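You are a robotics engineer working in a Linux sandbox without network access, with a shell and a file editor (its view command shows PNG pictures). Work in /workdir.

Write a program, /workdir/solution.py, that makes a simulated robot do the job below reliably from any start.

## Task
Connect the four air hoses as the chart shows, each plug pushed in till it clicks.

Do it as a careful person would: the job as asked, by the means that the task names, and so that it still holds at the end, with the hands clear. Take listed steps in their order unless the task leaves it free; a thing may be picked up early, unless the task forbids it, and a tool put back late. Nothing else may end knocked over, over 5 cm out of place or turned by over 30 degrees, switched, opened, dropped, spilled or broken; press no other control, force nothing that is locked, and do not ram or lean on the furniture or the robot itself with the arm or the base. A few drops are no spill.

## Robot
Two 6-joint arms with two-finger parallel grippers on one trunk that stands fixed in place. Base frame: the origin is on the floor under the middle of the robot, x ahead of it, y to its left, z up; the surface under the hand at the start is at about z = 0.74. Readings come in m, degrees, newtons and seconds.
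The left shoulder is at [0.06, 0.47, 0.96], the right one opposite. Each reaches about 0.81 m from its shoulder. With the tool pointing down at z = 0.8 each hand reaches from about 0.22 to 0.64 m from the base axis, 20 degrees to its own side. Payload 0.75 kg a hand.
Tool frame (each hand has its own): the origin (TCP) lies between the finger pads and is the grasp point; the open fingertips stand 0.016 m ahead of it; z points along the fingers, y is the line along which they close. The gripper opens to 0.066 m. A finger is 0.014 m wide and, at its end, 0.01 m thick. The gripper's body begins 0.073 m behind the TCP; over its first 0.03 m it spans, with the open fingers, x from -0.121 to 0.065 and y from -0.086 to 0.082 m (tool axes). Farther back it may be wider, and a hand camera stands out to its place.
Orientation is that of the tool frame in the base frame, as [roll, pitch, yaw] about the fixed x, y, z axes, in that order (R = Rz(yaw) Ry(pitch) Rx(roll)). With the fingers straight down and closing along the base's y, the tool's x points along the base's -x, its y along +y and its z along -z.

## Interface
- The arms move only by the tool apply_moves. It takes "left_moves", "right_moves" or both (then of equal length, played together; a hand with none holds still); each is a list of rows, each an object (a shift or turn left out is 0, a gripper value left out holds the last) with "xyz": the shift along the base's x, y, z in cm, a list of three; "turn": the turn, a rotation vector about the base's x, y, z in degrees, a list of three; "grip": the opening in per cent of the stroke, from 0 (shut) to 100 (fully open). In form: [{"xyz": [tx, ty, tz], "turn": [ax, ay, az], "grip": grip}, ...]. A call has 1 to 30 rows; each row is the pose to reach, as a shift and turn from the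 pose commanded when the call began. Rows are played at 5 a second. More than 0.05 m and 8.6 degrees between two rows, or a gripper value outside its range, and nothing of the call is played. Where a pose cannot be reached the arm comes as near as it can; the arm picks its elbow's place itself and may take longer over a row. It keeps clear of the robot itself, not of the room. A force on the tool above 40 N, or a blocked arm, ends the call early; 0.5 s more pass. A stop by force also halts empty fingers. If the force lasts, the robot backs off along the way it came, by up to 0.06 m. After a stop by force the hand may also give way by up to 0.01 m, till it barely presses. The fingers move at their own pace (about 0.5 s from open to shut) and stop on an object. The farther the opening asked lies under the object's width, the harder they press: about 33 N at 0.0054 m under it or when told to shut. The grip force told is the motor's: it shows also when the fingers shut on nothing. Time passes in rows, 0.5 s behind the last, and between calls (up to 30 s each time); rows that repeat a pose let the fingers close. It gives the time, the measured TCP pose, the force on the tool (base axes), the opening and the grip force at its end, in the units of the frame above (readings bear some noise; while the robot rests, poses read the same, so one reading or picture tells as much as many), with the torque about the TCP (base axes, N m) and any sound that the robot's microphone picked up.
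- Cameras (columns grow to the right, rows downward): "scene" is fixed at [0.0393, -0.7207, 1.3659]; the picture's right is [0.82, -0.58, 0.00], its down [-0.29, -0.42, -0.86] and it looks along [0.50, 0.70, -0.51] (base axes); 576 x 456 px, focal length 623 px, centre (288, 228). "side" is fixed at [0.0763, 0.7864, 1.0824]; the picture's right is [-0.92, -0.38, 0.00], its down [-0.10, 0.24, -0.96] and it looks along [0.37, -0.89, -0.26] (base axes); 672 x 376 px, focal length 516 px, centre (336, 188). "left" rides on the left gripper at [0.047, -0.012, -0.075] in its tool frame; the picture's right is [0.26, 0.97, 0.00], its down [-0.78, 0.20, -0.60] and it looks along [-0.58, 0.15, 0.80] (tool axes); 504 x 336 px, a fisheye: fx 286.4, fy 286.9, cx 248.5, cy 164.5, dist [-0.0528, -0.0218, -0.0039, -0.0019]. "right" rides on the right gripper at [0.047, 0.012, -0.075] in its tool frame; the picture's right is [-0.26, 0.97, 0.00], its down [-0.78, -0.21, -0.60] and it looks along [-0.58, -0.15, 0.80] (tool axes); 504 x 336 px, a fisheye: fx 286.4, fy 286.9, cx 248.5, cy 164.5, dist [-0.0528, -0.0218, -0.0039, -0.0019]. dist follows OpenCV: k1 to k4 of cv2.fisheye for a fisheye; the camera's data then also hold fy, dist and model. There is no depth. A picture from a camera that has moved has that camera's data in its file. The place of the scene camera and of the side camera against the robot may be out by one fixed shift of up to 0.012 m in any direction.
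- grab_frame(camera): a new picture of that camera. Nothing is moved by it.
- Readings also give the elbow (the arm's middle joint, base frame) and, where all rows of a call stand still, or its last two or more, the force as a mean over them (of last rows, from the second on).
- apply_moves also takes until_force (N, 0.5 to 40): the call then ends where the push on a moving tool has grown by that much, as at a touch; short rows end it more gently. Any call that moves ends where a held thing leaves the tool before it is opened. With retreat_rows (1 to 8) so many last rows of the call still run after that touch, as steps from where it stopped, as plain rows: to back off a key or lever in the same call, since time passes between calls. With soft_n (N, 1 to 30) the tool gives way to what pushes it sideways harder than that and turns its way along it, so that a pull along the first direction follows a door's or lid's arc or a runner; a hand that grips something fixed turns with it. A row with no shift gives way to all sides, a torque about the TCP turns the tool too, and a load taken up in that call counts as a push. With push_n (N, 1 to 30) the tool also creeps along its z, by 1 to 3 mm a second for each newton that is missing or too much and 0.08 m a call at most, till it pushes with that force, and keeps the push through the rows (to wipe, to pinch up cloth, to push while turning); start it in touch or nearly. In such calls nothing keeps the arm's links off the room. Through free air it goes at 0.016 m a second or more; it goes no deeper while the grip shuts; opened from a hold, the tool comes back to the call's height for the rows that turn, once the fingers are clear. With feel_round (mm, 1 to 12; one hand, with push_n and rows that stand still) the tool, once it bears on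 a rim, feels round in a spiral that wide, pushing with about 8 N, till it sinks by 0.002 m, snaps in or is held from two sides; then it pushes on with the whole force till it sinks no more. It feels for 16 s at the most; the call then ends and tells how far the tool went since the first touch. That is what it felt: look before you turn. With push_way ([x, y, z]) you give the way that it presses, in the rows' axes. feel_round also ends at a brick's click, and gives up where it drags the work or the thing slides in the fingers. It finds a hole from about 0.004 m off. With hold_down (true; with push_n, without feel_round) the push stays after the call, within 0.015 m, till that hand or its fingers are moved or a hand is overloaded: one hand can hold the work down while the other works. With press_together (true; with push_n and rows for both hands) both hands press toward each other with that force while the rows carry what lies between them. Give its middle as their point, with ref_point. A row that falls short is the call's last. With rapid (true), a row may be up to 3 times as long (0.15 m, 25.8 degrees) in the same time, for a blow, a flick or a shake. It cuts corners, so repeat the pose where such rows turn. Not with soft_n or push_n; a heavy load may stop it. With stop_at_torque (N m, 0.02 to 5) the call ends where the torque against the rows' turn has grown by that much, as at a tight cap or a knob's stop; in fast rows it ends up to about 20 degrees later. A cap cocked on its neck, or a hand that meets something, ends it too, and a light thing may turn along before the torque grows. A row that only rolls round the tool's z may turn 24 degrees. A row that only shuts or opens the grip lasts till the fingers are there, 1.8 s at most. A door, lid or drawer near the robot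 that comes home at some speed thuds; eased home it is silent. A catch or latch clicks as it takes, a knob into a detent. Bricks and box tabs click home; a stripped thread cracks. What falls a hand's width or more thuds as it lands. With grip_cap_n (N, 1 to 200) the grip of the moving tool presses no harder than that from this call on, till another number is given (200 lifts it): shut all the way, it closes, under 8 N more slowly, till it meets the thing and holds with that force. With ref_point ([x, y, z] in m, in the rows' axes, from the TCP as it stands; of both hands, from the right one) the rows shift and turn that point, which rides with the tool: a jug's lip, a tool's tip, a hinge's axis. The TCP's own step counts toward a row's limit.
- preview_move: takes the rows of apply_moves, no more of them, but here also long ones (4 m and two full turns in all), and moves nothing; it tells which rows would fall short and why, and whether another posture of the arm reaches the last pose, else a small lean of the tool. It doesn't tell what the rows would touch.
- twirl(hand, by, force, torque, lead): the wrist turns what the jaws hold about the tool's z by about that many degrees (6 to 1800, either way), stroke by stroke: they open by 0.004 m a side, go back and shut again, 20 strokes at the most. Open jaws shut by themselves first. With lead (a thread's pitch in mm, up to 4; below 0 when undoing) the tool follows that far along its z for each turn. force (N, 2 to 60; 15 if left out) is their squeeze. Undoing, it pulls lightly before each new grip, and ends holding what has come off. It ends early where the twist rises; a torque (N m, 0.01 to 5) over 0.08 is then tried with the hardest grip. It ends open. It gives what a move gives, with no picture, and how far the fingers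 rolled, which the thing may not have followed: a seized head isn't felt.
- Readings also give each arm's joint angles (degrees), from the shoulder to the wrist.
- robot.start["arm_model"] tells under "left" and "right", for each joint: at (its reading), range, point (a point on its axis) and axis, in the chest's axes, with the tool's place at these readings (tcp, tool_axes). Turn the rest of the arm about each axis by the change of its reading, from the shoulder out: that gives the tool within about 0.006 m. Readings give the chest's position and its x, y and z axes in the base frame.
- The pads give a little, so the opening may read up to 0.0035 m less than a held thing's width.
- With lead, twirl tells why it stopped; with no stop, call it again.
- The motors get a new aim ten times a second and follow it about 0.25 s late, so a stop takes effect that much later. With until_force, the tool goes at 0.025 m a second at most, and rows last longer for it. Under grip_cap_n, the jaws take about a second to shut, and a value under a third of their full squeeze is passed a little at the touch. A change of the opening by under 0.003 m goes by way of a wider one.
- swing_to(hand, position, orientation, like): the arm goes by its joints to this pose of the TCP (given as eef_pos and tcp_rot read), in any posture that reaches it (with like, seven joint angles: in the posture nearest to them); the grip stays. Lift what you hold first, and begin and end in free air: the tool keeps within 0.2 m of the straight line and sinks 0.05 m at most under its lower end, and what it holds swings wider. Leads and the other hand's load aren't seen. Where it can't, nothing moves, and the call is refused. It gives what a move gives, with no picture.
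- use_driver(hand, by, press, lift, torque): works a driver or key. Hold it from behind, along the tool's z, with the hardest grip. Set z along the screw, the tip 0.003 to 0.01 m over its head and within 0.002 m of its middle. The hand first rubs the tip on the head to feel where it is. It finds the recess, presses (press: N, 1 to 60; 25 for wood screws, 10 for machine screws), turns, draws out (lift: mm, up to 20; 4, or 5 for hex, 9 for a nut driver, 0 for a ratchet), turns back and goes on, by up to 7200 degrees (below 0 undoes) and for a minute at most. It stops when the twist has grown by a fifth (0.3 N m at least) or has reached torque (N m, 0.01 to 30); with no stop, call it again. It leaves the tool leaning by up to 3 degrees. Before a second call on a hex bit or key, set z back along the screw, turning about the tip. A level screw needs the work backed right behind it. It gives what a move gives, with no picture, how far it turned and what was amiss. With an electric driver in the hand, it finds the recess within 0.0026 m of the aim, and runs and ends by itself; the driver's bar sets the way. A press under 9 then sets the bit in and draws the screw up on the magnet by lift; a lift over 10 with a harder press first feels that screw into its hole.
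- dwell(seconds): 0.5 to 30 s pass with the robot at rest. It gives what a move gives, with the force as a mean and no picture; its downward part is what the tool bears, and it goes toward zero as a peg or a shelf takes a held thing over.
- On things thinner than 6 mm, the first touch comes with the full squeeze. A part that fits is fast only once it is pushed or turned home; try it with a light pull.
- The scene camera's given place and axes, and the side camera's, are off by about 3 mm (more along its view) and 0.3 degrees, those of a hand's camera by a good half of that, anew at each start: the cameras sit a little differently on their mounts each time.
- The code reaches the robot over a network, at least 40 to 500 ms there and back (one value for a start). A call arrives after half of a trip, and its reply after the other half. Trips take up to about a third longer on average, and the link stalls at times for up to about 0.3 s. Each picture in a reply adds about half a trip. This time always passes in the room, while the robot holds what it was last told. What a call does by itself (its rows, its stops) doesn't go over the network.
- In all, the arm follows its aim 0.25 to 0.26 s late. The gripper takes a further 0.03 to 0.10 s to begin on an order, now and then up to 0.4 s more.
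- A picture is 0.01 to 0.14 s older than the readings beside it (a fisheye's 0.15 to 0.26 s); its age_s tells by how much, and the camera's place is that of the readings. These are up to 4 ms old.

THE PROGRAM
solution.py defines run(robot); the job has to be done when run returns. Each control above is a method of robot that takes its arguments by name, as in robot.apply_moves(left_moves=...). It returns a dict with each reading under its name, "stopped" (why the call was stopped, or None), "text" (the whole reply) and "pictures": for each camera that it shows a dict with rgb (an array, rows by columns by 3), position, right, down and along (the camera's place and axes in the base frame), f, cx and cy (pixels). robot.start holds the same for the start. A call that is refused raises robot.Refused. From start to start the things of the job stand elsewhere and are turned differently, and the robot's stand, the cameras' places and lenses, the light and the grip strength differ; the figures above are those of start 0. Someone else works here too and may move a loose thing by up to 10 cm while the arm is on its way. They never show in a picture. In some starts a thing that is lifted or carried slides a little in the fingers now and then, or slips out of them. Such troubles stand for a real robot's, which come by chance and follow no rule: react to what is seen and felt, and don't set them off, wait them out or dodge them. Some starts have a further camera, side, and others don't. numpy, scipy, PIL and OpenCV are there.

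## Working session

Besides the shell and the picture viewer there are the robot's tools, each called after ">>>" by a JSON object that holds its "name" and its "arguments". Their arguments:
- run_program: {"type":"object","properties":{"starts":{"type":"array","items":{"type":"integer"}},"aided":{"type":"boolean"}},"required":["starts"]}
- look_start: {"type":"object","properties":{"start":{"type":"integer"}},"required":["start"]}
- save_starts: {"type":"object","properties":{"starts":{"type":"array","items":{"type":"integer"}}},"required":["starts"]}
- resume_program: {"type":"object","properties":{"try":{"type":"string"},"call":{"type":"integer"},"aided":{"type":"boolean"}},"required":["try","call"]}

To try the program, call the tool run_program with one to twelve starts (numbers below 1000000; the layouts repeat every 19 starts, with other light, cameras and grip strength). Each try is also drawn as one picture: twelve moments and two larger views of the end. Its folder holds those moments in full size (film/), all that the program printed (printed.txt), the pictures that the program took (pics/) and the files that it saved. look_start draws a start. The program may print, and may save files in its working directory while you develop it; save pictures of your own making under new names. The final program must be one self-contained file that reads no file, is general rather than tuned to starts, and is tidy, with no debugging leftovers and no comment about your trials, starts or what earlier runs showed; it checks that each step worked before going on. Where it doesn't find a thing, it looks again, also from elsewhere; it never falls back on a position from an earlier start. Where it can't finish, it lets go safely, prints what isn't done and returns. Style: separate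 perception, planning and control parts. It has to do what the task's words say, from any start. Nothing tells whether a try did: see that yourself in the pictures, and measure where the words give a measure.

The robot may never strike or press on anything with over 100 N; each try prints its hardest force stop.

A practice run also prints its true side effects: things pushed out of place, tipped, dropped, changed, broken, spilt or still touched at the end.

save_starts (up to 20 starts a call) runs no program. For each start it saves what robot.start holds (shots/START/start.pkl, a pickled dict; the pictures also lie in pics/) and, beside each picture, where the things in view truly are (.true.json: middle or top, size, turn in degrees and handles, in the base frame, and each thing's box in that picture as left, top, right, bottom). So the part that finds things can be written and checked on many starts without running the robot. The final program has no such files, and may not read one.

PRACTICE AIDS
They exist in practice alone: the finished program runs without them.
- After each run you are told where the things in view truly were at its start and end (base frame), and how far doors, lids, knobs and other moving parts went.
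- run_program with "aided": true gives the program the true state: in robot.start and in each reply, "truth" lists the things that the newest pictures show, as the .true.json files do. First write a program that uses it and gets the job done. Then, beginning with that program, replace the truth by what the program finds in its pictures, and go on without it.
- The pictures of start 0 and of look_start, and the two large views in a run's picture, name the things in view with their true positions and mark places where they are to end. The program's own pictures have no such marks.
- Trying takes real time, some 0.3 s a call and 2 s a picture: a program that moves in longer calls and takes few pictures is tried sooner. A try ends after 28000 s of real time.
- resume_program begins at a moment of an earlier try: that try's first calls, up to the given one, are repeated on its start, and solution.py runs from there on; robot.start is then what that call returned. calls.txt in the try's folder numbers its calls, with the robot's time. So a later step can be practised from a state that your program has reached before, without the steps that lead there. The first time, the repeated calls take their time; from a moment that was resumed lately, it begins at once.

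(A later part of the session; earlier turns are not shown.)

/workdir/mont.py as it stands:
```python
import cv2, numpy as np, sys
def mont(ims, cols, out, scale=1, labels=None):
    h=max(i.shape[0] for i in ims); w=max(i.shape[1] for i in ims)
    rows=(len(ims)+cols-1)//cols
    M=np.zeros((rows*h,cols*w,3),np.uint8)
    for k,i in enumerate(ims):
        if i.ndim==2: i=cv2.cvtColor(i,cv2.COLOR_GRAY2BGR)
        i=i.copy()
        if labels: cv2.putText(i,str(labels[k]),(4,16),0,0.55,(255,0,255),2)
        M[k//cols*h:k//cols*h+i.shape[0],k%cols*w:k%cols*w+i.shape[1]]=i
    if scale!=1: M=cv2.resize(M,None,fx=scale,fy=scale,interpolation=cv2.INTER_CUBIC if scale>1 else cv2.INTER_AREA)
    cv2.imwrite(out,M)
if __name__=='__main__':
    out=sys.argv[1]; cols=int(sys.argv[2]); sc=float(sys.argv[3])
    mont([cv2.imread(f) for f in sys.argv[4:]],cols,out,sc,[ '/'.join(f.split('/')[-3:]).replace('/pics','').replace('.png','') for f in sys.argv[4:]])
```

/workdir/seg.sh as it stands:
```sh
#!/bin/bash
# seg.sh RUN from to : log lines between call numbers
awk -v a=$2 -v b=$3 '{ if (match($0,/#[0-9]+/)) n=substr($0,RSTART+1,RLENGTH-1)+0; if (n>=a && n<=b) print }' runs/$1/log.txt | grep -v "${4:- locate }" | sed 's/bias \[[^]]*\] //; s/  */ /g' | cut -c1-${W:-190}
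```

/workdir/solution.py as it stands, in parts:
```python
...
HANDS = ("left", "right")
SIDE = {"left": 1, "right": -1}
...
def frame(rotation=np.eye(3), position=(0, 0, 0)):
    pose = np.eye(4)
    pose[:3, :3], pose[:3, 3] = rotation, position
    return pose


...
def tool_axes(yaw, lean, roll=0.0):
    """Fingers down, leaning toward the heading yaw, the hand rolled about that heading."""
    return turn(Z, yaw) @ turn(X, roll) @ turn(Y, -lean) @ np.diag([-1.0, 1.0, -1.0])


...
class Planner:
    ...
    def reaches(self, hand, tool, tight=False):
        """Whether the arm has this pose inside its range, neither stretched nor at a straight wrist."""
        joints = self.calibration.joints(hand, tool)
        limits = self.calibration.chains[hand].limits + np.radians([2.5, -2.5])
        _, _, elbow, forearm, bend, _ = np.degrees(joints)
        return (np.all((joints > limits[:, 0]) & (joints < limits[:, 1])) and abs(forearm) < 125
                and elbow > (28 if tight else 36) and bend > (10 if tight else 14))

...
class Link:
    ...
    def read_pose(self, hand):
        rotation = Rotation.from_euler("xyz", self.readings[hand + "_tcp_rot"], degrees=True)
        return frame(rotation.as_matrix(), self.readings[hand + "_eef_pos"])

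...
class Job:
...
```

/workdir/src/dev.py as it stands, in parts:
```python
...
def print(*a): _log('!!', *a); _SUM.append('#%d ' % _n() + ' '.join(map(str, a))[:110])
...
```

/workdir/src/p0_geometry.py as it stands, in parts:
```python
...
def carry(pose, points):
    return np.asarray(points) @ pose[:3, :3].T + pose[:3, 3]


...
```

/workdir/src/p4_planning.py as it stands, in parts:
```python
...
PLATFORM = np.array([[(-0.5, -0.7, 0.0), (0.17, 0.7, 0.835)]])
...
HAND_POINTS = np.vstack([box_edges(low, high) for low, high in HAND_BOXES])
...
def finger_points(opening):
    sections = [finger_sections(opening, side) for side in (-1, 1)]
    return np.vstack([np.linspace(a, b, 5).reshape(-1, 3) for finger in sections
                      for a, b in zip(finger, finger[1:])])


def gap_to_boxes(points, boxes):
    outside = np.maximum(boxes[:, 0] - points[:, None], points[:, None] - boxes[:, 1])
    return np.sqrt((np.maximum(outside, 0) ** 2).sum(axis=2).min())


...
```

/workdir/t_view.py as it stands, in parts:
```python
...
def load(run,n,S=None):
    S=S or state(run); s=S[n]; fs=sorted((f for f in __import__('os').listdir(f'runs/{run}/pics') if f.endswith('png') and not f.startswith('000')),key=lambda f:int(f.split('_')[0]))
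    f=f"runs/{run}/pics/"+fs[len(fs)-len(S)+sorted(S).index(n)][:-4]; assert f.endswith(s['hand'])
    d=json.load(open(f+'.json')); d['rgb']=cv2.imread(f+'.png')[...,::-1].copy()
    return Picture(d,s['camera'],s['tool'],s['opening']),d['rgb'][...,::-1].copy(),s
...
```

View /workdir/v/a.png

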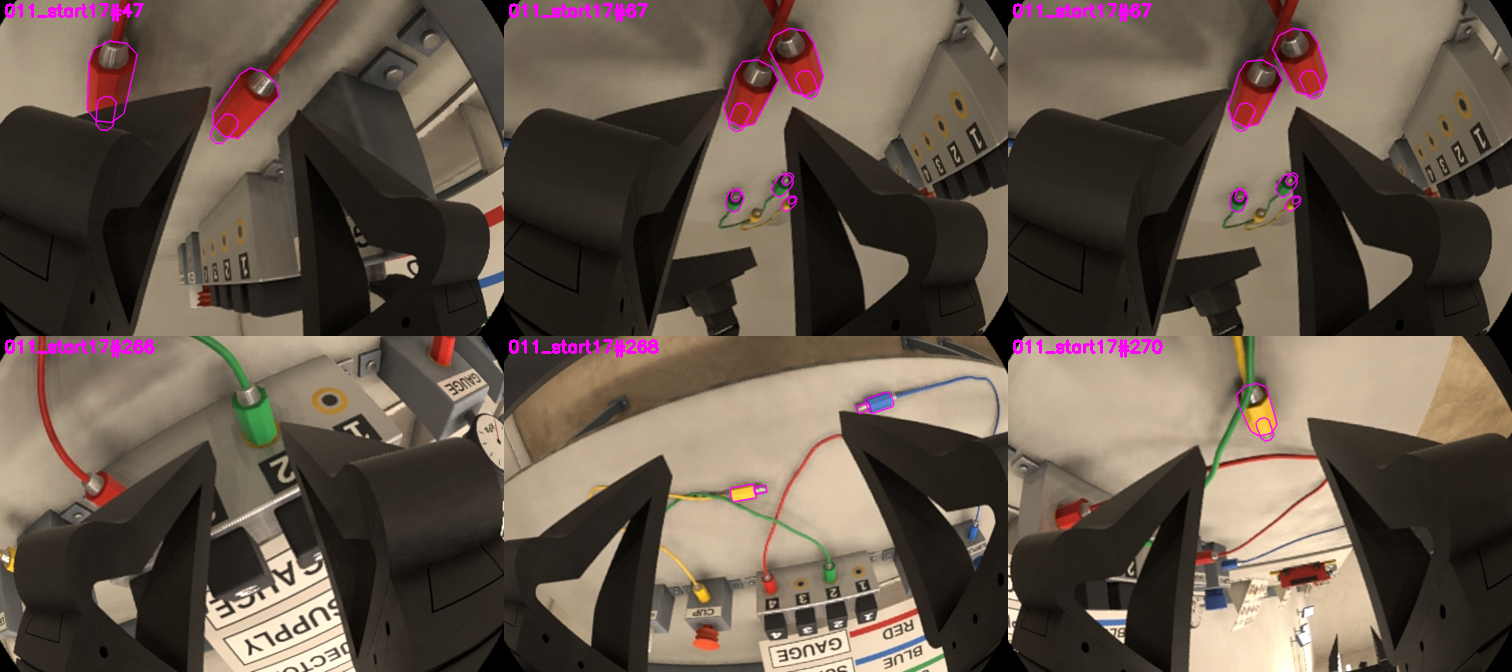

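```bash
cd /workdir && W=200 ./seg.sh 011_start0 258 305 | grep -v "known"; python3 - <<'E'
import pickle
L=pickle.load(open('runs/011_start0/log.pkl','rb'))
for n in (265,267,269): print(n,L[n][0],L[n][2]['text'][:900],'\n')
E
```

```text
 #258 heard: snap
 #258 press 19 miss [ 1.07 0.25 -0.76] [ 0.09 -0.27 0.66] lack [-4.12 -0.69 -1.75 -1.33 -0.29 0.27] F [-19.4 9.9 0.9] w 0.0164
 #259 press 0 miss [ 1.05 -0.28 -0.46] [ 0.06 -0.07 0.05] lack [ 0.1 -1.43 -0.38 0.09 0.14 0.22] F [ 3.1 -2.3 -3.1] w 0.0164
 PUSH True [15.06 -0.33 -0.42]
 #260 grip 0.026 0.0264 F [ 2. -3. -3.] (0.4849 0.0691 0.7894) yaw -179.5 pitch -28.0
 #261 l t=463 [463.29 67.89 830.06] miss [-0.52 -1.02 0.88] F [ 9.2 -12.2 -5.9] w 0.0264
 #262 l t=467 [340.12 119.46 950.86] miss [ 0.09 -0.51 0.86] F [ 6.7 -10.1 -2. ] w 0.0658
 #263 plugs b4 0.269 0.144 0.748 -80 l2.5 
STEP #263 ('blue', '(0.2690 0.1441 0.7477) yaw -80.1 pitch 0.2', "(4, 'left', 0.031, 35, 0, 0) cost 0.3 crowd 0.0 direct 1")
 #265 l t=476 [260.1 189.24 811.97] miss [-0.86 -0.48 1.27] F [ 5.5 -4.7 -4.9] w 0.0401
 #266 plugs b4 0.270 0.141 0.748 -79 l2.2 
 REGARD (4, 'left', 0.031, 35, 0, 0) cost 0.3 crowd 0.0 direct 1 (0.2697 0.1415 0.7484) yaw -79.4 pitch -0.4
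!! Setback: the left arm didn't get where it should.
 #268 grip 0.026 0.0261 F [-4. 3.9 4.5] (0.2636 0.1735 0.7888) yaw 99.9 pitch -35.0
REFUSED swing_to it found no way there; nothing moved
!! Setback: the left arm didn't get where it should.
 #271 l t=487 [240.83 120.11 979.83] miss [ 0.82 0.13 -0.16] F [-4.8 9.9 -3.1] w 0.066
 #272 plugs b4 0.271 0.143 0.748 -80 l2.5 
STEP #272 ('blue', '(0.2708 0.1435 0.7479) yaw -79.7 pitch 0.5', "(4, 'left', 0.024, 35, 0, 0) cost 0.9 crowd 0.0 direct 1")
 #273 l t=494 [260.81 189.2 810.51] miss [-1.58 0.32 -0.2 ] F [ 2.2 -2. 1. ] w 0.04
 #274 plugs b4 0.270 0.142 0.748 -80 l2.2 
 REGARD (4, 'left', 0.024, 35, 0, 0) cost 0.9 crowd 0.0 direct 1 (0.2697 0.1419 0.7485) yaw -79.7 pitch 0.4
 #275 l t=496 [265.75 165.2 776.31] miss [-0.16 3.77 2.45] F [-3.3 5.1 5.1] w 0.024
 #276 plugs b4 0.269 0.143 0.749 -79 l1.9 
 REGARD (4, 'left', 0.024, 35, 0, 0) cost 0.9 crowd 0.0 direct 1 (0.2693 0.1425 0.7490) yaw -79.3 pitch -0.4
!! Setback: the left arm didn't get where it should.
 #278 grip 0.026 0.0258 F [ 0.7 0. -0.8] (0.2659 0.1650 0.7762) yaw 100.4 pitch -35.0
REFUSED swing_to it found no way there; nothing moved
!! Setback: the left arm didn't get where it should.
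 #281 l t=508 [240.87 120.24 980.33] miss [0.86 0.26 0.34] F [-4.8 8.6 -3.8] w 0.0663
 #282 plugs b4 0.271 0.144 0.748 -79 l2.5 
STEP #282 ('blue', '(0.2709 0.1439 0.7478) yaw -79.3 pitch 0.4', "(4, 'left', 0.028, 35, 0, 0) cost 1.5 crowd 0.0 direct 1")
 #283 l t=514 [260.76 191.6 813.2 ] miss [-1.02 -0.05 -1.01] F [ 2.7 -1.4 0.6] w 0.0396
 #284 plugs b4 0.270 0.142 0.748 -80 l2.2 
 REGARD (4, 'left', 0.028, 35, 0, 0) cost 1.5 crowd 0.0 direct 1 (0.2700 0.1415 0.7482) yaw -79.9 pitch 0.3
 #285 l t=517 [265.8 165.29 777.2 ] miss [-0.02 1.56 -0.15] F [-4.4 5. 5.2] w 0.0282
 #286 plugs b4 0.269 0.143 0.749 -79 l1.9 
 REGARD (4, 'left', 0.028, 35, 0, 0) cost 1.5 crowd 0.0 direct 1 (0.2693 0.1428 0.7493) yaw -79.1 pitch -0.9
!! Setback: the left arm didn't get where it should.
 #288 grip 0.026 0.0263 F [-3.2 5. 1.6] (0.2646 0.1628 0.7771) yaw 100.2 pitch -35.2
REFUSED swing_to it found no way there; nothing moved
!! Setback: the left arm didn't get where it should.
 #291 l t=528 [240.57 120.53 979.75] miss [ 0.56 0.55 -0.24] F [-3.8 9.2 -3.1] w 0.066
 #292 plugs b4 0.271 0.144 0.748 -80 l2.5 
STEP #292 ('blue', '(0.2710 0.1437 0.7478) yaw -79.6 pitch 0.1', "(4, 'left', 0.031, 35, -7, 0) cost 1.7 crowd 0.0 direct 1")
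 #293 l t=534 [269.46 191.52 811.68] miss [-0.63 -0.49 -0.64] F [ 1.4 -0.8 3.7] w 0.0398
 #294 plugs b4 0.270 0.142 0.748 -80 l2.2 
 REGARD (4, 'left', 0.031, 35, -7, 0) cost 1.7 crowd 0.0 direct 1 (0.2696 0.1420 0.7484) yaw -79.7 pitch -1.3
 #295 l t=537 [268.8 164.35 775.83] miss [-0.08 0.64 0.08] F [-3.9 5.5 4.6] w 0.0311
 #296 plugs b4 0.269 0.143 0.749 -79 l2.0 
 REGARD (4, 'left', 0.031, 35, -7, 0) cost 1.7 crowd 0.0 direct 1 (0.2693 0.1426 0.7489) yaw -79.4 pitch -0.6
 #297 l t=540 [268.97 152.28 759.71] miss [0.26 0.03 0.22] F [-2.9 5.7 6. ] w 0.0311
 #298 l t=541 [269.76 151.89 758.72] miss [1.04 0.89 0.96] F [-5. 6.3 7.8] w 0.0189
 #299 grip 0 0.0159 F [-5.8 7. 7.5] (0.2705 0.1514 0.7584) yaw 105.7 pitch -34.7
 #300 l t=544 [269.76 151.77 783.71] miss [-0.58 0.29 0.39] F [ 6.6 -5.2 -7.2] w 0.0159
 #301 held [-2.28 0.45 12.01] lean 36.9 yaw 1.1 firm True w 0.0159
 #302 l t=546 [270.47 151.8 828. ] miss [ 0.81 -0.04 -0.46] F [ 0. -0.8 -5.9] w 0.0159
 #303 l t=552 [441.33 -19.33 828.19] miss [ 0.15 0.1 -0.11] F [ 1.5 -2.4 4.2] w 0.0158
 #304 l t=553 [440.67 -18.61 787.17] miss [-0.52 0.83 -1.13] F [-1.7 1.7 3.6] w 0.0158
 #305 held [-2.45 0.56 12.45] lean 35.8 yaw 0.4 firm True w 0.0158
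 SIGHT (array([-27.76, 1.02, -1.72]), 0)
265 apply_moves time_s: 475.9
left_eef_pos: [0.256, 0.188, 0.8112]
left_tcp_rot: [179.3, 34.4, 98.2]
left_wrist_force: [5.5, -4.7, -4.9]
left_torque: [-0.18, 0.14, -0.2]
left_width: 0.0401
left_grasp_force: 0.1
left_joint angles: [43.8, 10.4, 0.0, 143.1, 96.0, 19.9, -129.1]
left_elbow: [0.1441, 0.3898, 1.2417]
right_eef_pos: [0.3374, -0.367, 0.9593]
right_tcp_rot: [179.7, -2.9, -89.8]
right_wrist_force: [-0.3, 0.4, 0.3]
right_torque: [-0.05, 0.03, -0.01]
right_width: 0.0663
right_grasp_force: 0.0
right_joint angles: [22.1, -7.5, 0.0, 118.2, -2.8, 70.6, -67.2]
right_elbow: [0.0801, -0.4637, 1.2637]
left joints allow a turn about the tool's z of: [40.0, -200.0]
chest position: [-0.0001, -0.0, 0.9598]
chest axes: [[1.0, 0.0, 0.0], [0.0, 1.0, 0.0], [0.0, 0.0, 1.0]] 

267 apply_moves time_s: 478.0
left_eef_pos: [0.2582, 0.1726, 0.7879]
left_tcp_rot: [179.2, 34.1, 98.3]
left_wrist_force: [-4.5, 5.1, 2.9]
left_torque: [0.1, -0.03, -0.02]
left_width: 0.0309
left_grasp_force: 0.1
left_joint angles: [46.3, 16.7, 0.0, 140.5, 108.9, 19.3, -140.4]
left_elbow: [0.1573, 0.3669, 1.2307]
left hand out of reach, approached as far as the arm can: row 3 (row 3: the arm would meet the robot's body; short by 0.007 m and 0.0 degrees)
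right_eef_pos: [0.3374, -0.367, 0.9592]
right_tcp_rot: [179.7, -2.9, -89.8]
right_wrist_force: [-1.4, -0.4, 0.9]
right_torque: [-0.02, 0.02, 0.01]
right_width: 0.0663
right_grasp_force: 0.1
right_joint angles: [22.1, -7.5, 0.0, 118.2, -2.8, 70.6, -67.2]
right_elbow: [0.0801, -0.4637, 1.2637]
left joints allow a turn about the tool's z of: [30.0, -120.0]
chest position: [-0.0001, -0.0, 0.9598]
chest axes: [[1.0, 0.0, 0.0], [0.0, 1.0, 0.0], [0.0, 0.0, 1.0]] 

269 apply_moves time_s: 481.2
left_eef_pos: [0.2534, 0.2093, 0.8391]
left_tcp_rot: [178.5, 34.0, 97.9]
left_wrist_force: [5.1, -6.2, -4.1]
left_torque: [0.17, -0.26, 0.13]
left_width: 0.0261
left_grasp_force: 0.0
left_joint angles: [41.1, 1.8, 0.0, 145.8, 77.9, 20.8, -112.6]
left_elbow: [0.1088, 0.4266, 1.2566]
right_eef_pos: [0.3374, -0.367, 0.9591]
right_tcp_rot: [179.7, -2.9, -89.8]
right_wrist_force: [-0.5, 0.2, 1.6]
right_torque: [-0.05, 0.11, 0.0]
right_width: 0.0663
right_grasp_force: 0.0
right_joint angles: [22.1, -7.5, 0.0, 118.3, -2.8, 70.6, -67.2]
right_elbow: [0.0801, -0.4637, 1.2637]
left joints allow a turn about the tool's z of: [60.0, -290.0]
chest position: [-0.0001, -0.0, 0.9598]
chest axes: [[1.0, 0.0, 0.0], [0.0, 1.0, 0.0], [0.0, 0.0, 1.0]] 
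```

```bash
cd /workdir && python3 t_view.py 011_start0:262,264,266,274 && ls runs/011_start0 runs/011_start0/film
```

```text
runs/011_start0:
calls.txt
film
film.png
log.pkl
log.txt
pics
printed.txt
solution.py
state.pkl

runs/011_start0/film:
00_0s.png
01_27s.png
02_59s.png
03_88s.png
04_117s.png
05_150s.png
06_207s.png
07_257s.png
08_320s.png
09_399s.png
10_500s.png
11_588s.png
```

View /workdir/v/a.png

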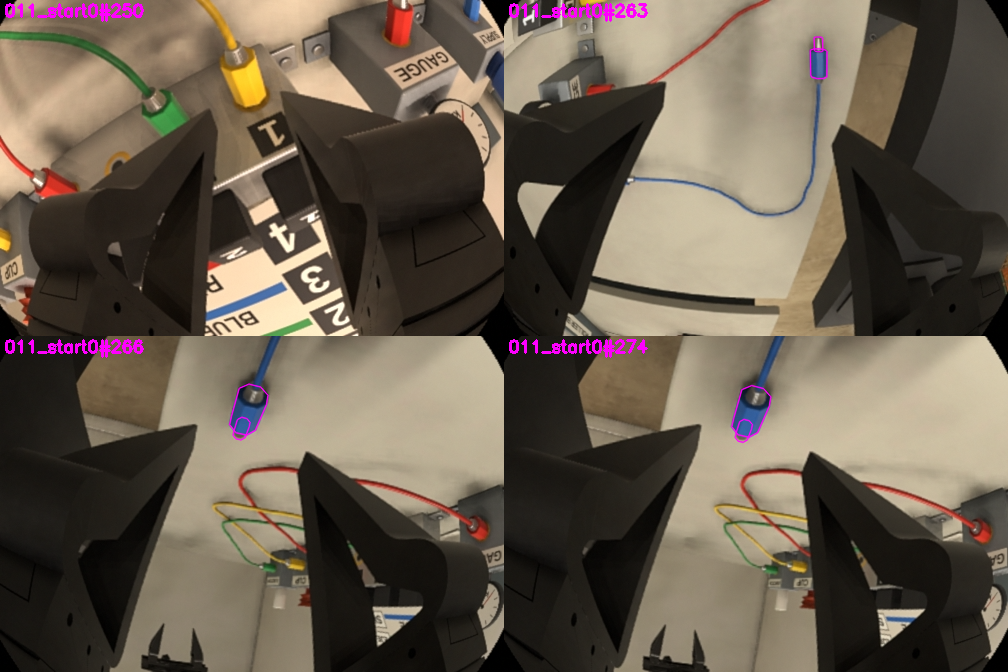

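```bash
cd /workdir && cat src/p?_*.py > solution.py && cat >> solution.py <<'E'

import pickle,re
def run(robot):
    job=Job(robot); out=[]
    for hand in HANDS:
        start=job.link.read_pose(hand)
        for y in ((0.0,0.14,0.28) if hand=='left' else (0.14,)):
            for yaw in (-120,-90,-60,-30,0,45,90,130):
                for lean,roll in ((8,0),(28,0),(35,0),(28,-21),(28,21)):
                    for z in (0.76,0.8):
                        R=tool_axes(*np.radians([SIDE[hand]*yaw,lean,SIDE[hand]*roll])); xs=0.36-0.006*np.arange(30)
                        poses=[frame(R,(x,SIDE[hand]*y,z)) for x in xs]
                        if not any(job.planner.reaches(hand,p) for p in poses[::4]): continue
                        rows=[{'xyz':(100*(p-start)[:3,3]).tolist(),'turn':Rotation.from_matrix(R@start[:3,:3].T).as_rotvec(degrees=True).tolist()} for p in poses]
                        try: r=robot.preview_move(**{hand+'_moves':rows}); t=r['text']
                        except robot.Refused as e: t='REF '+str(e)
                        out.append((hand,y,yaw,lean,roll,z,poses,t))
    pickle.dump(out,open('prev.pkl','wb')); print(len(out)); print(out[0][-1][:500])
E
```

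```text
(no output)
```

>>> {"name": "run_program", "arguments": {"starts": [0], "aided": true}}

```text
start 0: the program ran to its end; ended at 65 s after 281 calls; force stops 0; side effects: none; picture: runs/012_start0/film.png
truly, at the start (base frame, m): blue air hose middle [0.273, 0.272, 0.743]; blue hose plug middle [0.27, 0.139, 0.748], turned 14.0 degrees; blue hose plug middle [0.325, 0.15, 0.748], turned 14.0 degrees; yellow air hose middle [0.351, -0.194, 0.743]; yellow hose plug middle [0.321, -0.065, 0.748], turned 4.0 degrees; yellow hose plug middle [0.377, -0.064, 0.748], turned 4.0 degrees; red air hose middle [0.458, 0.248, 0.743]; red hose plug middle [0.392, 0.139, 0.748], turned -26.0 degrees; red hose plug middle [0.442, 0.112, 0.748], turned -25.0 degrees; green air hose middle [0.467, -0.31, 0.743]; green hose plug middle [0.418, -0.189, 0.748], turned 16.0 degrees; green hose plug middle [0.472, -0.175, 0.748], turned 17.0 degrees
truly, at the end (base frame, m): blue air hose middle [0.273, 0.272, 0.743]; blue hose plug middle [0.27, 0.139, 0.748], turned 14.0 degrees; blue hose plug middle [0.325, 0.15, 0.748], turned 14.0 degrees; yellow air hose middle [0.351, -0.194, 0.743]; yellow hose plug middle [0.321, -0.065, 0.748], turned 4.0 degrees; yellow hose plug middle [0.377, -0.064, 0.748], turned 4.0 degrees; red air hose middle [0.458, 0.248, 0.743]; red hose plug middle [0.392, 0.139, 0.748], turned -26.0 degrees; red hose plug middle [0.442, 0.112, 0.748], turned -25.0 degrees; green air hose middle [0.467, -0.31, 0.743]; green hose plug middle [0.418, -0.189, 0.748], turned 16.0 degrees; green hose plug middle [0.472, -0.175, 0.748], turned 17.0 degrees
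281
left hand would fall short: row 23, 24, 25, 26, 27, 28, 29, 30 (row 23: the arm would meet the robot's body; short by 0.009 m and 0.0 degrees; no clear posture reaches the last pose from here)
```

```bash
cd /workdir && cat > t_body.py <<'E'
from t_rec import *
import re
O=pickle.load(open('runs/012_start0/prev.pkl','rb')); D=[]
for hand,y,yaw,lean,roll,z,poses,t in O:
    m=re.search(r'short: row ([\d, ]+)\(row (\d+): ([^;]*);',t)
    if not m: print(hand,y,yaw,lean,roll,z,t[:100]); continue
    k=int(m.group(2))-1
    if 'body' not in m.group(3): continue
    P=poses[k]; pts=np.vstack([carry(P,HAND_POINTS),carry(P,finger_points(0.03))])
    D.append((hand,y,yaw,lean,roll,z,P[0,3],gap_to_boxes(pts,PLATFORM),P))
for d in D: 
    if d[0]=='left' and d[5]==0.76: print(d[0][0],*d[1:6],'x %.3f gap %.3f'%d[6:8])
pickle.dump(D,open('body.pkl','wb'))
E
python3 t_body.py | awk '{printf "%s | ", $0; if (NR%3==0) print ""}'
```

```text
l 0.0 -120 8 0 0.76 x 0.228 gap 0.000 | l 0.0 -120 28 0 0.76 x 0.222 gap 0.000 | l 0.0 -120 35 0 0.76 x 0.222 gap 0.000 | 
l 0.0 -120 28 -21 0.76 x 0.216 gap 0.022 | l 0.0 -120 28 21 0.76 x 0.252 gap 0.002 | l 0.0 -90 8 0 0.76 x 0.234 gap 0.000 | 
l 0.0 -90 28 0 0.76 x 0.246 gap 0.000 | l 0.0 -90 35 0 0.76 x 0.246 gap 0.000 | l 0.0 -90 28 -21 0.76 x 0.222 gap 0.005 | 
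l 0.0 -60 8 0 0.76 x 0.240 gap 0.000 | l 0.0 -60 28 0 0.76 x 0.270 gap 0.001 | l 0.0 -60 28 -21 0.76 x 0.234 gap 0.000 | 
l 0.0 -60 28 21 0.76 x 0.300 gap 0.009 | l 0.0 -30 8 0 0.76 x 0.240 gap 0.000 | l 0.0 -30 28 0 0.76 x 0.264 gap 0.000 | 
l 0.0 -30 35 0 0.76 x 0.276 gap 0.000 | l 0.0 -30 28 21 0.76 x 0.294 gap 0.005 | l 0.0 0 8 0 0.76 x 0.240 gap 0.000 | 
l 0.0 0 28 0 0.76 x 0.270 gap 0.000 | l 0.0 0 35 0 0.76 x 0.270 gap 0.000 | l 0.0 0 28 -21 0.76 x 0.270 gap 0.000 | 
l 0.0 0 28 21 0.76 x 0.270 gap 0.000 | l 0.0 45 8 0 0.76 x 0.252 gap 0.004 | l 0.0 45 28 0 0.76 x 0.276 gap 0.005 | 
l 0.0 45 35 0 0.76 x 0.282 gap 0.004 | l 0.0 45 28 -21 0.76 x 0.306 gap 0.015 | l 0.0 90 8 0 0.76 x 0.252 gap 0.002 | 
l 0.14 -120 8 0 0.76 x 0.228 gap 0.000 | l 0.14 -120 28 0 0.76 x 0.222 gap 0.000 | l 0.14 -120 35 0 0.76 x 0.222 gap 0.000 | 
l 0.14 -120 28 -21 0.76 x 0.216 gap 0.022 | l 0.14 -120 28 21 0.76 x 0.252 gap 0.002 | l 0.14 -90 8 0 0.76 x 0.234 gap 0.000 | 
l 0.14 -90 28 0 0.76 x 0.246 gap 0.000 | l 0.14 -90 35 0 0.76 x 0.246 gap 0.000 | l 0.14 -90 28 -21 0.76 x 0.222 gap 0.005 | 
l 0.14 -60 8 0 0.76 x 0.240 gap 0.000 | l 0.14 -60 28 -21 0.76 x 0.234 gap 0.000 | l 0.14 -60 28 21 0.76 x 0.300 gap 0.009 | 
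l 0.14 -30 8 0 0.76 x 0.240 gap 0.000 | l 0.14 -30 28 0 0.76 x 0.264 gap 0.000 | l 0.14 -30 35 0 0.76 x 0.276 gap 0.000 | 
l 0.14 -30 28 21 0.76 x 0.294 gap 0.005 | l 0.14 0 8 0 0.76 x 0.240 gap 0.000 | l 0.14 0 28 0 0.76 x 0.270 gap 0.000 | 
l 0.14 0 35 0 0.76 x 0.270 gap 0.000 | l 0.14 0 28 21 0.76 x 0.270 gap 0.000 | l 0.14 45 8 0 0.76 x 0.252 gap 0.004 | 
l 0.14 45 28 0 0.76 x 0.276 gap 0.005 | l 0.14 45 35 0 0.76 x 0.282 gap 0.004 | l 0.14 45 28 -21 0.76 x 0.306 gap 0.015 | 
l 0.14 45 28 21 0.76 x 0.240 gap 0.000 | l 0.14 90 8 0 0.76 x 0.252 gap 0.002 | l 0.14 90 28 0 0.76 x 0.258 gap 0.008 | 
l 0.14 90 35 0 0.76 x 0.258 gap 0.008 | l 0.14 90 28 21 0.76 x 0.222 gap 0.005 | l 0.14 130 28 21 0.76 x 0.216 gap 0.023 | 
l 0.28 -120 8 0 0.76 x 0.228 gap 0.000 | l 0.28 -120 28 0 0.76 x 0.222 gap 0.000 | l 0.28 -120 35 0 0.76 x 0.222 gap 0.000 | 
l 0.28 -120 28 -21 0.76 x 0.216 gap 0.022 | l 0.28 -90 8 0 0.76 x 0.234 gap 0.000 | l 0.28 -90 28 0 0.76 x 0.246 gap 0.000 | 
l 0.28 -90 35 0 0.76 x 0.246 gap 0.000 | l 0.28 -90 28 -21 0.76 x 0.222 gap 0.005 | l 0.28 -60 8 0 0.76 x 0.240 gap 0.000 | 
l 0.28 -60 28 0 0.76 x 0.270 gap 0.001 | l 0.28 -60 35 0 0.76 x 0.276 gap 0.000 | l 0.28 -60 28 -21 0.76 x 0.234 gap 0.000 | 
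l 0.28 -30 8 0 0.76 x 0.240 gap 0.000 | l 0.28 -30 28 -21 0.76 x 0.252 gap 0.000 | l 0.28 -30 28 21 0.76 x 0.294 gap 0.005 | 
l 0.28 0 8 0 0.76 x 0.240 gap 0.000 | l 0.28 0 28 0 0.76 x 0.270 gap 0.000 | l 0.28 0 35 0 0.76 x 0.270 gap 0.000 | 
l 0.28 0 28 21 0.76 x 0.270 gap 0.000 | l 0.28 45 8 0 0.76 x 0.252 gap 0.004 | l 0.28 45 28 0 0.76 x 0.276 gap 0.005 | 
l 0.28 45 35 0 0.76 x 0.282 gap 0.004 | l 0.28 45 28 21 0.76 x 0.240 gap 0.000 | l 0.28 90 8 0 0.76 x 0.252 gap 0.002 | 
l 0.28 90 28 0 0.76 x 0.258 gap 0.008 | l 0.28 90 35 0 0.76 x 0.258 gap 0.008 | l 0.28 90 28 21 0.76 x 0.222 gap 0.005 | 
l 0.28 130 28 21 0.76 x 0.216 gap 0.023 | 
```

```bash
cd /workdir && W=230 ./seg.sh 011_start0 240 250 | grep -v "known"; echo; W=230 ./seg.sh 011_start17 312 335; grep -h "press " runs/011_*/log.txt | awk '{print}' | python3 -c "
import sys,re,numpy as np,collections
D=collections.defaultdict(list)
for l in sys.stdin:
    m=re.search(r'press (\d+) .*F \[([^\]]*)\]',l)
    if m: D[int(m.group(1))].append(np.linalg.norm(np.array(m.group(2).split(),float)))
for k in sorted(D): print(k,len(D[k]),np.sort(D[k]).round().astype(int))"
```

```text
 #240 held [ 0.87 -0.44 11.54] lean 28.4 yaw -0.7 firm True w 0.0154
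 SIGHT (array([-27.37, -0.89, -0.74]), 16)
 #241 r t=427 [464.06 67.65 790.74] miss [-2.1 0.31 -0.39] F [ -9. -14.5 3.3] w 0.0154
 #242 held [ 0.73 -0.45 11.79] lean 27.7 yaw -0.6 firm True w 0.0154
 SIGHT (array([-7.84, 0.36, -0.86]), 16)
 #243 r t=429 [469.22 68.31 791.93] miss [-0.04 1.07 -0.01] F [-11.5 -19.8 2.9] w 0.0153
 #244 press 5 miss [-0.72 -0.09 -0.93] [-0.17 -0.06 -0.13] lack [-1.58 -0.22 -2.01 -0.1 0.52 -0.48] F [-18.2 -21.5 3.3] w 0.0153
 ENTER True [ 6.29 0.03 -0.86] nudge [0. 0.]
 #245 press 9 miss [-0.54 0.24 -1.09] [ 0.07 0.23 -0.1 ] lack [-2.66 -0.79 -0.96 -0.9 -0.54 -0.04] F [-20.9 -24.1 3.3] w 0.0153
 #246 press 14 miss [-2.24 0.64 -1.01] [ 0.11 0.12 -0.06] lack [-4.24 -0.58 -1.62 -1.02 -0.51 -0.52] F [-25.6 -25.4 4.7] w 0.0153
 #247 press 0 miss [ 1.03 -0.31 -0.83] [ 0.07 -0.15 0.15] lack [ 0.01 -1.69 -0.46 0.17 -0.15 -0.35] F [ 3.3 5.5 -2. ] w 0.0153
 PUSH False [12.79 -0.42 -0.78]
 #248 grip 0.026 0.0264 F [12.9 18.6 -3.9] (0.4845 0.0673 0.7899) yaw 172.8 pitch -26.8
 #249 r t=440 [465.66 57.13 830.91] miss [2.01 1.01 2.71] F [12.7 20.8 -4.6] w 0.0264
 #250 PORTS {2: np.float64(11.0)}
!! press_seated (2, 'yellow', np.float64(0.011012940284712613))

 #312 l t=539 [488.18 -22.42 829.3 ] miss [-0.63 -0.63 -0.02] F [-2.4 4.9 2.7] w 0.0156
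 #313 l t=540 [488.15 -21.76 789.83] miss [-0.67 0.03 0.51] F [ 1.4 -2.8 2.6] w 0.0156
 #314 held [-1.65 0.7 13.82] lean 35.3 yaw -0.7 firm True w 0.0156
 SIGHT (array([-26.65, -1.04, 1.42]), -8)
 #315 l t=542 [509.04 -20.57 789.33] miss [ 0.83 0.91 -0.71] F [-11.6 17.1 4.1] w 0.0156
 #316 held [-0.99 0.48 12.77] lean 35.8 yaw -0.4 firm True w 0.0156
 SIGHT (array([-7.95, 0.95, -0.58]), -8)
 #317 l t=544 [513.87 -20.76 788.7 ] miss [-0.23 0.56 -0.81] F [-3.9 5. 2.7] w 0.0156
 #318 press 5 miss [ 0.02 0.6 -0.53] [ 0.07 -0.43 0.25] lack [-1.4 -0.24 -1.88 0.04 0.49 -0.63] F [-19.3 19.7 3.8] w 0.0156
 ENTER True [ 7.09 0.5 -0.23] nudge [0. 0.]
 #319 press 9 miss [-1.24 -0.05 -0.03] [-0.35 0.09 -0.35] lack [-2.53 -0.7 -0.81 -1.08 -0.88 -0.49] F [-25.6 24.3 7. ] w 0.0156
 #320 press 0 miss [ 1.06 0.1 -0.42] [-0. -0.21 -0.4 ] lack [ 0.09 -1.68 -0.29 0.08 -0.13 -0.39] F [ 15. -20.5 -4.5] w 0.0156
 PUSH False [10.83 0.28 -0.32]
 #321 grip 0.026 0.0266 F [ 11.8 -15.8 -4.7] (0.5267 -0.0214 0.7883) yaw -173.4 pitch -35.2
 #322 l t=553 [500.59 -16.79 823.85] miss [ 0.16 -0.62 -0.61] F [ 13.2 -20. -6.2] w 0.0266
 #323 PORTS {4: np.float64(10.7)}
!! press_seated (4, 'blue', np.float64(0.010692125929713067))
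 #324 l t=555 [499.81 -4.32 845.4 ] miss [ 1.82 -0.19 0.67] F [ 13.5 -16.9 -4.6] w 0.0304
 #325 l t=556 [517.29 -15.29 806.81] miss [-1.82 -0.18 0.28] F [-13.1 15.6 2.2] w 0.0304
 #326 l t=558 [528.04 -19.8 789.45] miss [-0.44 0.18 -0.11] F [-13.7 17. 3.8] w 0.0304
 #327 grip 0 0.0158 F [-5. 5.3 4.5] (0.5281 -0.0199 0.7894) yaw -172.0 pitch -26.6
 #328 press 9 miss [-0.44 0.09 -0.12] [-0.07 0.11 -0.32] lack [-2.38 -0.51 -1.22 -0.77 -0.62 -0.33] F [-7.9 2.1 3.2] w 0.0158
 #329 heard: snap
 #329 press 14 miss [-0.84 0.17 -0.42] [-0.01 0.04 -0.21] lack [-3.69 -0.44 -1.75 -1.03 -0.55 -0.39] F [-29.2 21.4 5.4] w 0.0159
 #330 press 0 miss [-0.18 0.1 -0.44] [-0.05 -0.18 -0.24] lack [-0.01 -1.36 -0.81 0.18 -0.06 -0.45] F [ 15. -18.6 -3.2] w 0.0159
 PUSH True [13. 0.26 -0.37]
 #331 grip 0.026 0.0258 F [ 13.9 -17.4 -4.7] (0.5299 -0.0192 0.7865) yaw -171.7 pitch -26.8
 #332 l t=568 [509.62 -8.62 825.97] miss [ 0.87 -0.41 1.24] F [ 14.9 -18.8 -4. ] w 0.0258
STEP #332 None
 known stale []
INSPECT #332
 #333 l t=570 [452.57 -2.45 889.28] miss [-0.54 -2.45 -0.72] F [ 3.5 -7.2 -4.9] w 0.0656
 #334 PORTS {2: np.float64(14.6), 3: np.float64(13.8), 4: np.float64(13.5), 5: np.float64(13.6)}
 #335 l t=573 [451.37 198. 890.77] miss [-1.73 -2.01 0.77] F [ 9.9 -7.9 -2.1] w 0.0656
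0 50 [ 1  1  1  1  2  2  2  2  2  2  2  2  2  3  3  3  3  3  3  3  3  3  3  3
  4  4  4  4  4  4  4  4  5  5  5  7  7  7  7  8  8  9 10 14 15 16 17 18
 24 26]
5 55 [10 11 12 12 13 13 13 13 13 13 14 14 14 14 14 14 14 15 15 16 16 16 17 17
 17 17 18 18 18 19 20 21 21 21 21 22 22 22 22 22 23 23 24 24 24 25 25 26
 26 26 28 28 28 29 30]
9 50 [ 9 13 14 17 18 19 19 20 20 20 20 20 21 21 21 21 21 21 21 21 22 22 22 23
 23 24 24 24 24 24 25 25 26 27 27 27 28 28 29 29 29 29 29 30 30 31 31 32
 32 36]
14 49 [ 9 15 15 18 18 20 20 20 21 21 21 22 22 23 23 23 23 23 24 24 24 24 24 25
 25 25 25 25 26 26 26 27 27 27 27 28 28 28 30 30 31 31 32 33 33 34 36 36
 37]
19 2 [20 22]
```

```bash
cd /workdir && python3 - <<'E'
import pickle,re,glob
for f in sorted(glob.glob('runs/011_*')):
    L=pickle.load(open(f+'/log.pkl','rb'))
    for n,(k,a,r) in enumerate(L):
        if r.get('stopped') or 'out of reach' in r.get('text',''): print(f,n,k,r.get('stopped'),[l[:130] for l in r['text'].splitlines() if 'out of reach' in l])
E
for s in 1 9 16 17; do grep -B6 "ENTER False" runs/011_start$s/log.txt | grep -v locate | sed 's/bias \[[^]]*\] //; s/  */ /g' | cut -c1-200; done
```

```text
runs/011_start0 267 apply_moves None ["left hand out of reach, approached as far as the arm can: row 3 (row 3: the arm would meet the robot's body; short by 0.007 m and "]
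runs/011_start0 275 apply_moves None ["left hand out of reach, approached as far as the arm can: row 4 (row 4: the arm would meet the robot's body; short by 0.005 m and "]
runs/011_start0 277 apply_moves None ["left hand out of reach, approached as far as the arm can: row 2 (row 2: the arm would meet the robot's body; short by 0.006 m and "]
runs/011_start0 287 apply_moves None ["left hand out of reach, approached as far as the arm can: row 1 (row 1: the arm would meet the robot's body; short by 0.004 m and "]
runs/011_start16 112 apply_moves stopped in row 4 (left hand): the force on the tool passed its limit at 46 N (the readings are from after the stop); the commanded pose is now the measured one []
runs/011_start17 58 apply_moves stopped in row 1 (left hand): the force on the tool passed its limit at 40 N (the readings are from after the stop); the commanded pose is now the measured one []
runs/011_start5 142 apply_moves stopped in row 5 (right hand): the held thing left the tool; the commanded pose is now the measured one []
runs/011_start5 157 apply_moves stopped in row 5 (right hand): the held thing left the tool; the commanded pose is now the measured one []
runs/011_start9 159 apply_moves stopped in row 4 (right hand): the held thing left the tool; the commanded pose is now the measured one []
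 #197 l t=335 [467.75 33.34 790.61] miss [ 0.62 -0.31 0.01] F [-10.9 14.6 1.6] w 0.0152
 #198 held [-1.18 0.52 9.17] lean 18.8 yaw 0.3 firm True w 0.0152
 SIGHT (array([-7.53, -0.18, 0.1 ]), 0)
 #199 l t=337 [471.83 34.59 786.98] miss [-0.41 0.86 -2.74] F [ 2.3 -2.7 3.4] w 0.0152
 #200 press 5 miss [-7.44 0.4 -5.15] [-0.4 0.46 -0.01] lack [-1.8 -0.17 -1.71 -0.62 -0.15 -0.76] F [-19.3 17.6 3.8] w 0.0152
 ENTER False [-0.51 0.58 -5.4 ] nudge [0. 0.]
 #260 r t=497 [518.69 18.25 788.91] miss [-1.05 0.23 -0.08] F [-14. -16.5 2.6] w 0.0155
 #261 held [-2.07 0.23 11.19] lean 23.3 yaw 0.6 firm True w 0.0155
 SIGHT (array([-7.57, 0.61, 0.65]), 24)
 #262 r t=498 [524.79 15.61 789.63] miss [ 0.99 -0.73 0.35] F [16.4 16.2 -5.1] w 0.0155
 #263 press 5 miss [-6.71 5.81 12.31] [-0.71 0.3 -0.08] lack [-2.08 -0.86 -1.49 -0.54 -0.72 -0.36] F [-23.5 -19.2 2.4] w 0.0155
 ENTER False [ 0.23 6.17 12.28] nudge [0. 0.]
 #81 r t=164 [ 469.53 -337.48 791.12] miss [1.7 0.49 0.81] F [-7.9 -3.2 2.8] w 0.0157
 #82 held [ 0.6 0.25 10.8 ] lean 29.2 yaw -1.0 firm True w 0.0157
 SIGHT (array([-5.91, 0.86, -0.57]), 0)
 #83 r t=166 [ 471.91 -339.56 789.42] miss [-0.1 -0.6 -0.43] F [1. 0.7 3. ] w 0.0157
 #84 press 5 miss [-3.08 0.1 -0.9 ] [-0.17 0.32 0.11] lack [-0.21 -0.17 -0.71 -0.91 -0.06 0.55] F [-8.4 -3.9 3.6] w 0.0157
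 ENTER False [ 3.86 0.09 -1.08] nudge [0. 0.]
--
 #293 r t=528 [467.19 -32.29 789.52] miss [-0.61 -2. -1.76] F [ -9.1 -12.5 3. ] w 0.0157
 #294 held [-2.49 0.14 13.06] lean 24.6 yaw -0.3 firm True w 0.0157
 SIGHT (array([-7.56, -1.82, -0.85]), 0)
 #295 r t=530 [470.59 -32.74 787.8 ] miss [-1.67 -2.16 -3.56] F [ -7.6 -11.2 3.2] w 0.0156
 #296 press 5 miss [-5.95 0.82 -4.34] [ 0.2 0.83 -0.1 ] lack [-1.49 -0.21 -1.93 -1. 0.33 -0.22] F [-18.3 -17.8 4.6] w 0.0156
 ENTER False [ 0.88 0.71 -4.85] nudge [0. 0.]
 #121 r t=224 [ 508.78 -172.94 786.97] miss [-1.84 0.17 -2.36] F [-9.5 -8.2 2.6] w 0.0155
 #122 held [-3.18 -0.02 11.22] lean 20.6 yaw -0.4 firm True w 0.0155
 SIGHT (array([-8.69, 0.36, -2.35]), 0)
 #123 r t=225 [ 514.01 -174.3 788.59] miss [-0.74 -1.22 -0.95] F [-7.4 -5.9 1.4] w 0.0155
 #124 press 5 miss [-5.68 -1.17 -2.01] [0.49 1.11 0.4 ] lack [-1.34 -0.17 -2.03 -0.65 -0.59 -0.55] F [-19.9 -10. 5.4] w 0.0155
 ENTER False [ 1.13 -1.56 -2.68] nudge [0. 0.]
--
 #245 r t=430 [509.64 18.52 788.69] miss [-1.92 0.38 -1.51] F [-10.2 -14.9 3.6] w 0.0155
 #246 held [-0.65 0.41 12.29] lean 28.8 yaw 0.3 firm True w 0.0155
 SIGHT (array([-9.12, 0.7 , -0.99]), 16)
 #247 r t=432 [514.8 17.5 787.32] miss [-1.37 -0.47 -3.07] F [-11.1 -15.3 2.7] w 0.0155
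 #248 press 5 miss [-6.85 2.13 -3.03] [0.12 0.92 0.25] lack [-1.92 -0.15 -2.08 -0.85 0.06 -0.44] F [-20.8 -19.2 5. ] w 0.0155
 ENTER False [-0.02 2.12 -3.6 ] nudge [0. 0.]
--
 #251 r t=439 [510.69 15.19 785.51] miss [-1.37 -2.83 -4.44] F [ -9.6 -12.8 3.1] w 0.0155
 #252 held [-0.61 0.41 12.26] lean 29.0 yaw 0.1 firm True w 0.0155
 SIGHT (array([-8.12, -3.04, -4.14]), 16)
 #253 r t=441 [514.33 16.46 786.13] miss [-1.86 -1.52 -4.01] F [-12. -14.5 2.8] w 0.0155
 #254 press 5 miss [-7.41 0.84 -5.28] [ 0.44 0.68 -0.02] lack [-2.06 -0.07 -2.67 -0.01 0.46 -1.02] F [-19.9 -18.8 5. ] w 0.0154
 ENTER False [-0.53 0.76 -5.73] nudge [0. 0.]
```

```bash
cd /workdir && awk '/#24[2-9] |#25[0-9] |#26[0-1] /' runs/011_start17/log.txt | grep -v "locate\|held" | sed 's/  */ /g' | cut -c1-220; python3 t_rec.py 011_start17 242 261 | sed 's/q-qr \[[^]]*\]//; s/  */ /g'
```

```text
 #242 r t=427 [490.68 18.61 828.96] miss [-0.12 0.43 -0.76] bias [ 0.03 -0.07 0.06 -0.14 0.06 0.14] F [ -9. -13.7 1.8] w 0.0155
 #243 r t=429 [489.06 19.03 791.26] miss [-1.74 0.85 1.54] bias [ 0.03 0.17 -0.22 -0.18 0.19 0.17] F [2.1 2.3 4.1] w 0.0155
 #245 r t=430 [509.64 18.52 788.69] miss [-1.92 0.38 -1.51] bias [-0.08 0.26 -0.48 0.06 0.57 -0.06] F [-10.2 -14.9 3.6] w 0.0155
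 #247 r t=432 [514.8 17.5 787.32] miss [-1.37 -0.47 -3.07] bias [-0.08 0.26 -0.48 0.06 0.57 -0.06] F [-11.1 -15.3 2.7] w 0.0155
 #248 press 5 miss [-6.85 2.13 -3.03] [0.12 0.92 0.25] lack [-1.92 -0.15 -2.08 -0.85 0.06 -0.44] F [-20.8 -19.2 5. ] w 0.0155
 #249 r t=437 [497.44 16.41 788.07] miss [-1.53 -1.58 -2.32] bias [-0.16 0.32 -0.56 0.16 0.67 -0.16] F [13.2 17. -7.5] w 0.0155
 #251 r t=439 [510.69 15.19 785.51] miss [-1.37 -2.83 -4.44] bias [-0.15 0.33 -0.58 0.15 0.75 -0.18] F [ -9.6 -12.8 3.1] w 0.0155
 #253 r t=441 [514.33 16.46 786.13] miss [-1.86 -1.52 -4.01] bias [-0.15 0.33 -0.58 0.15 0.75 -0.18] F [-12. -14.5 2.8] w 0.0155
 #254 press 5 miss [-7.41 0.84 -5.28] [ 0.44 0.68 -0.02] lack [-2.06 -0.07 -2.67 -0.01 0.46 -1.02] F [-19.9 -18.8 5. ] w 0.0154
 #255 r t=445 [497.94 15.89 787.07] miss [-1.05 -2.1 -3.06] bias [-0.16 0.32 -0.59 0.18 0.78 -0.19] F [12.8 16.1 -7.1] w 0.0154
 #257 r t=447 [509.01 16.66 788.52] miss [-1.87 -1.62 -2.91] bias [-0.21 0.24 -0.59 0.19 0.43 -0.19] F [-10.9 -14.2 2.4] w 0.0154
 #259 r t=449 [514.75 17.57 789.31] miss [-0.27 -0.75 -2.22] bias [-0.21 0.24 -0.59 0.19 0.43 -0.19] F [-12.8 -15.1 3. ] w 0.0154
 #260 press 5 miss [ 0.33 -0.31 -0.72] [-0.06 0.3 0.21] lack [-1.45 -0.4 -1.46 -0.55 0.1 -0.05] F [-16.8 -16.5 4.1] w 0.0154
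 #261 press 9 miss [-1.12 -0.09 0.78] [-0.08 0.3 0.56] lack [-2.59 -0.1 -2.02 -0.76 -0.02 -0.59] F [-23.5 -21.5 5.9] w 0.0155
242 r q [ 53.83 51.03 60.13 -24.43 39.35 68.75] dq [ 1.82 24.38 -44.34 -51.66 15.65 104.13] lack [ 0.15 -0.52 -0.85 -0.55 0.07 0.66] [ -9. -13.7 1.8]
243 r q [ 54.01 54.48 61.13 -26.98 35.21 72.1 ] dq [ 0.17 3.45 1.01 -2.55 -4.14 3.34] lack [ 0.01 -0.14 -0.46 -0.41 -0.07 0.38] [2.1 2.3 4.1]
245 r q [ 52.22 57.69 55.02 -23.79 37.35 68.03] dq [-1.79 3.22 -6.11 3.19 2.13 -4.07] lack [-0.24 -0.12 -1.81 0.35 0.74 -0.34] [-10.2 -14.9 3.6]
247 r q [ 51.54 59.01 52.16 -21.26 39.42 65.64] dq [-0.68 1.31 -2.86 2.53 2.07 -2.38] lack [-0.31 -0.38 -1.53 0.48 0.48 -0.56] [-11.1 -15.3 2.7]
248 r q [ 51.11 60.42 49.07 -19.15 41.04 63.63] dq [-0.43 1.41 -3.09 2.11 1.61 -2.01] lack [-1.92 -0.16 -2.07 -0.84 0.06 -0.44] [-20.8 -19.2 5. ]
249 r q [ 52.92 55.99 58.18 -23.76 37.06 69.71] dq [ 1.8 -4.43 9.11 -4.61 -3.98 6.08] lack [-0.08 -2.06 -1.24 0.48 0.39 -0.82] [13.2 17. -7.5]
251 r q [ 52.05 57.88 55.18 -24.16 37.55 68.45] dq [-0.86 1.89 -3. -0.39 0.49 -1.25] lack [-0.26 -0.09 -2.33 0.43 0.94 -1.05] [ -9.6 -12.8 3.1]
253 r q [ 51.58 58.86 52.73 -21.74 39.08 65.92] dq [-0.48 0.98 -2.45 2.41 1.53 -2.54] lack [-0.36 -0.18 -2.06 0.74 0.84 -0.86] [-12. -14.5 2.8]
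254 r q [ 51.25 60.38 49.73 -20.2 40.61 64.19] dq [-0.33 1.52 -3. 1.54 1.54 -1.73] lack [-2.07 -0.08 -2.67 -0.01 0.46 -1.03] [-19.9 -18.8 5. ]
255 r q [ 52.87 56.09 58.2 -23.92 36.96 69.35] dq [ 1.62 -4.29 8.47 -3.72 -3.65 5.16] lack [-0.06 -2.09 -1.26 0.4 0.52 -0.47] [12.8 16.1 -7.1]
257 r q [ 52.23 57.74 54.7 -23.59 38.43 68.36] dq [-0.65 1.65 -3.5 0.33 1.46 -0.99] lack [-0.35 -0.22 -1.68 0.41 0.29 -0.52] [-10.9 -14.2 2.4]
259 r q [ 51.59 58.61 52.69 -21.66 39. 66.29] dq [-0.64 0.87 -2. 1.93 0.58 -2.07] lack [-0.3 -0.31 -1.7 0.42 0.56 -0.48] [-12.8 -15.1 3. ]
260 r q [ 50.72 60.33 48.87 -19.89 40.64 63.96] dq [-0.87 1.72 -3.82 1.77 1.64 -2.33] lack [-1.46 -0.41 -1.45 -0.55 0.1 -0.05] [-16.8 -16.5 4.1]
261 r q [ 50.53 60.84 47.82 -19.56 41.09 63.8 ] dq [-0.19 0.5 -1.05 0.33 0.45 -0.16] lack [-2.6 -0.1 -2.02 -0.76 -0.02 -0.6 ] [-23.5 -21.5 5.9]
```

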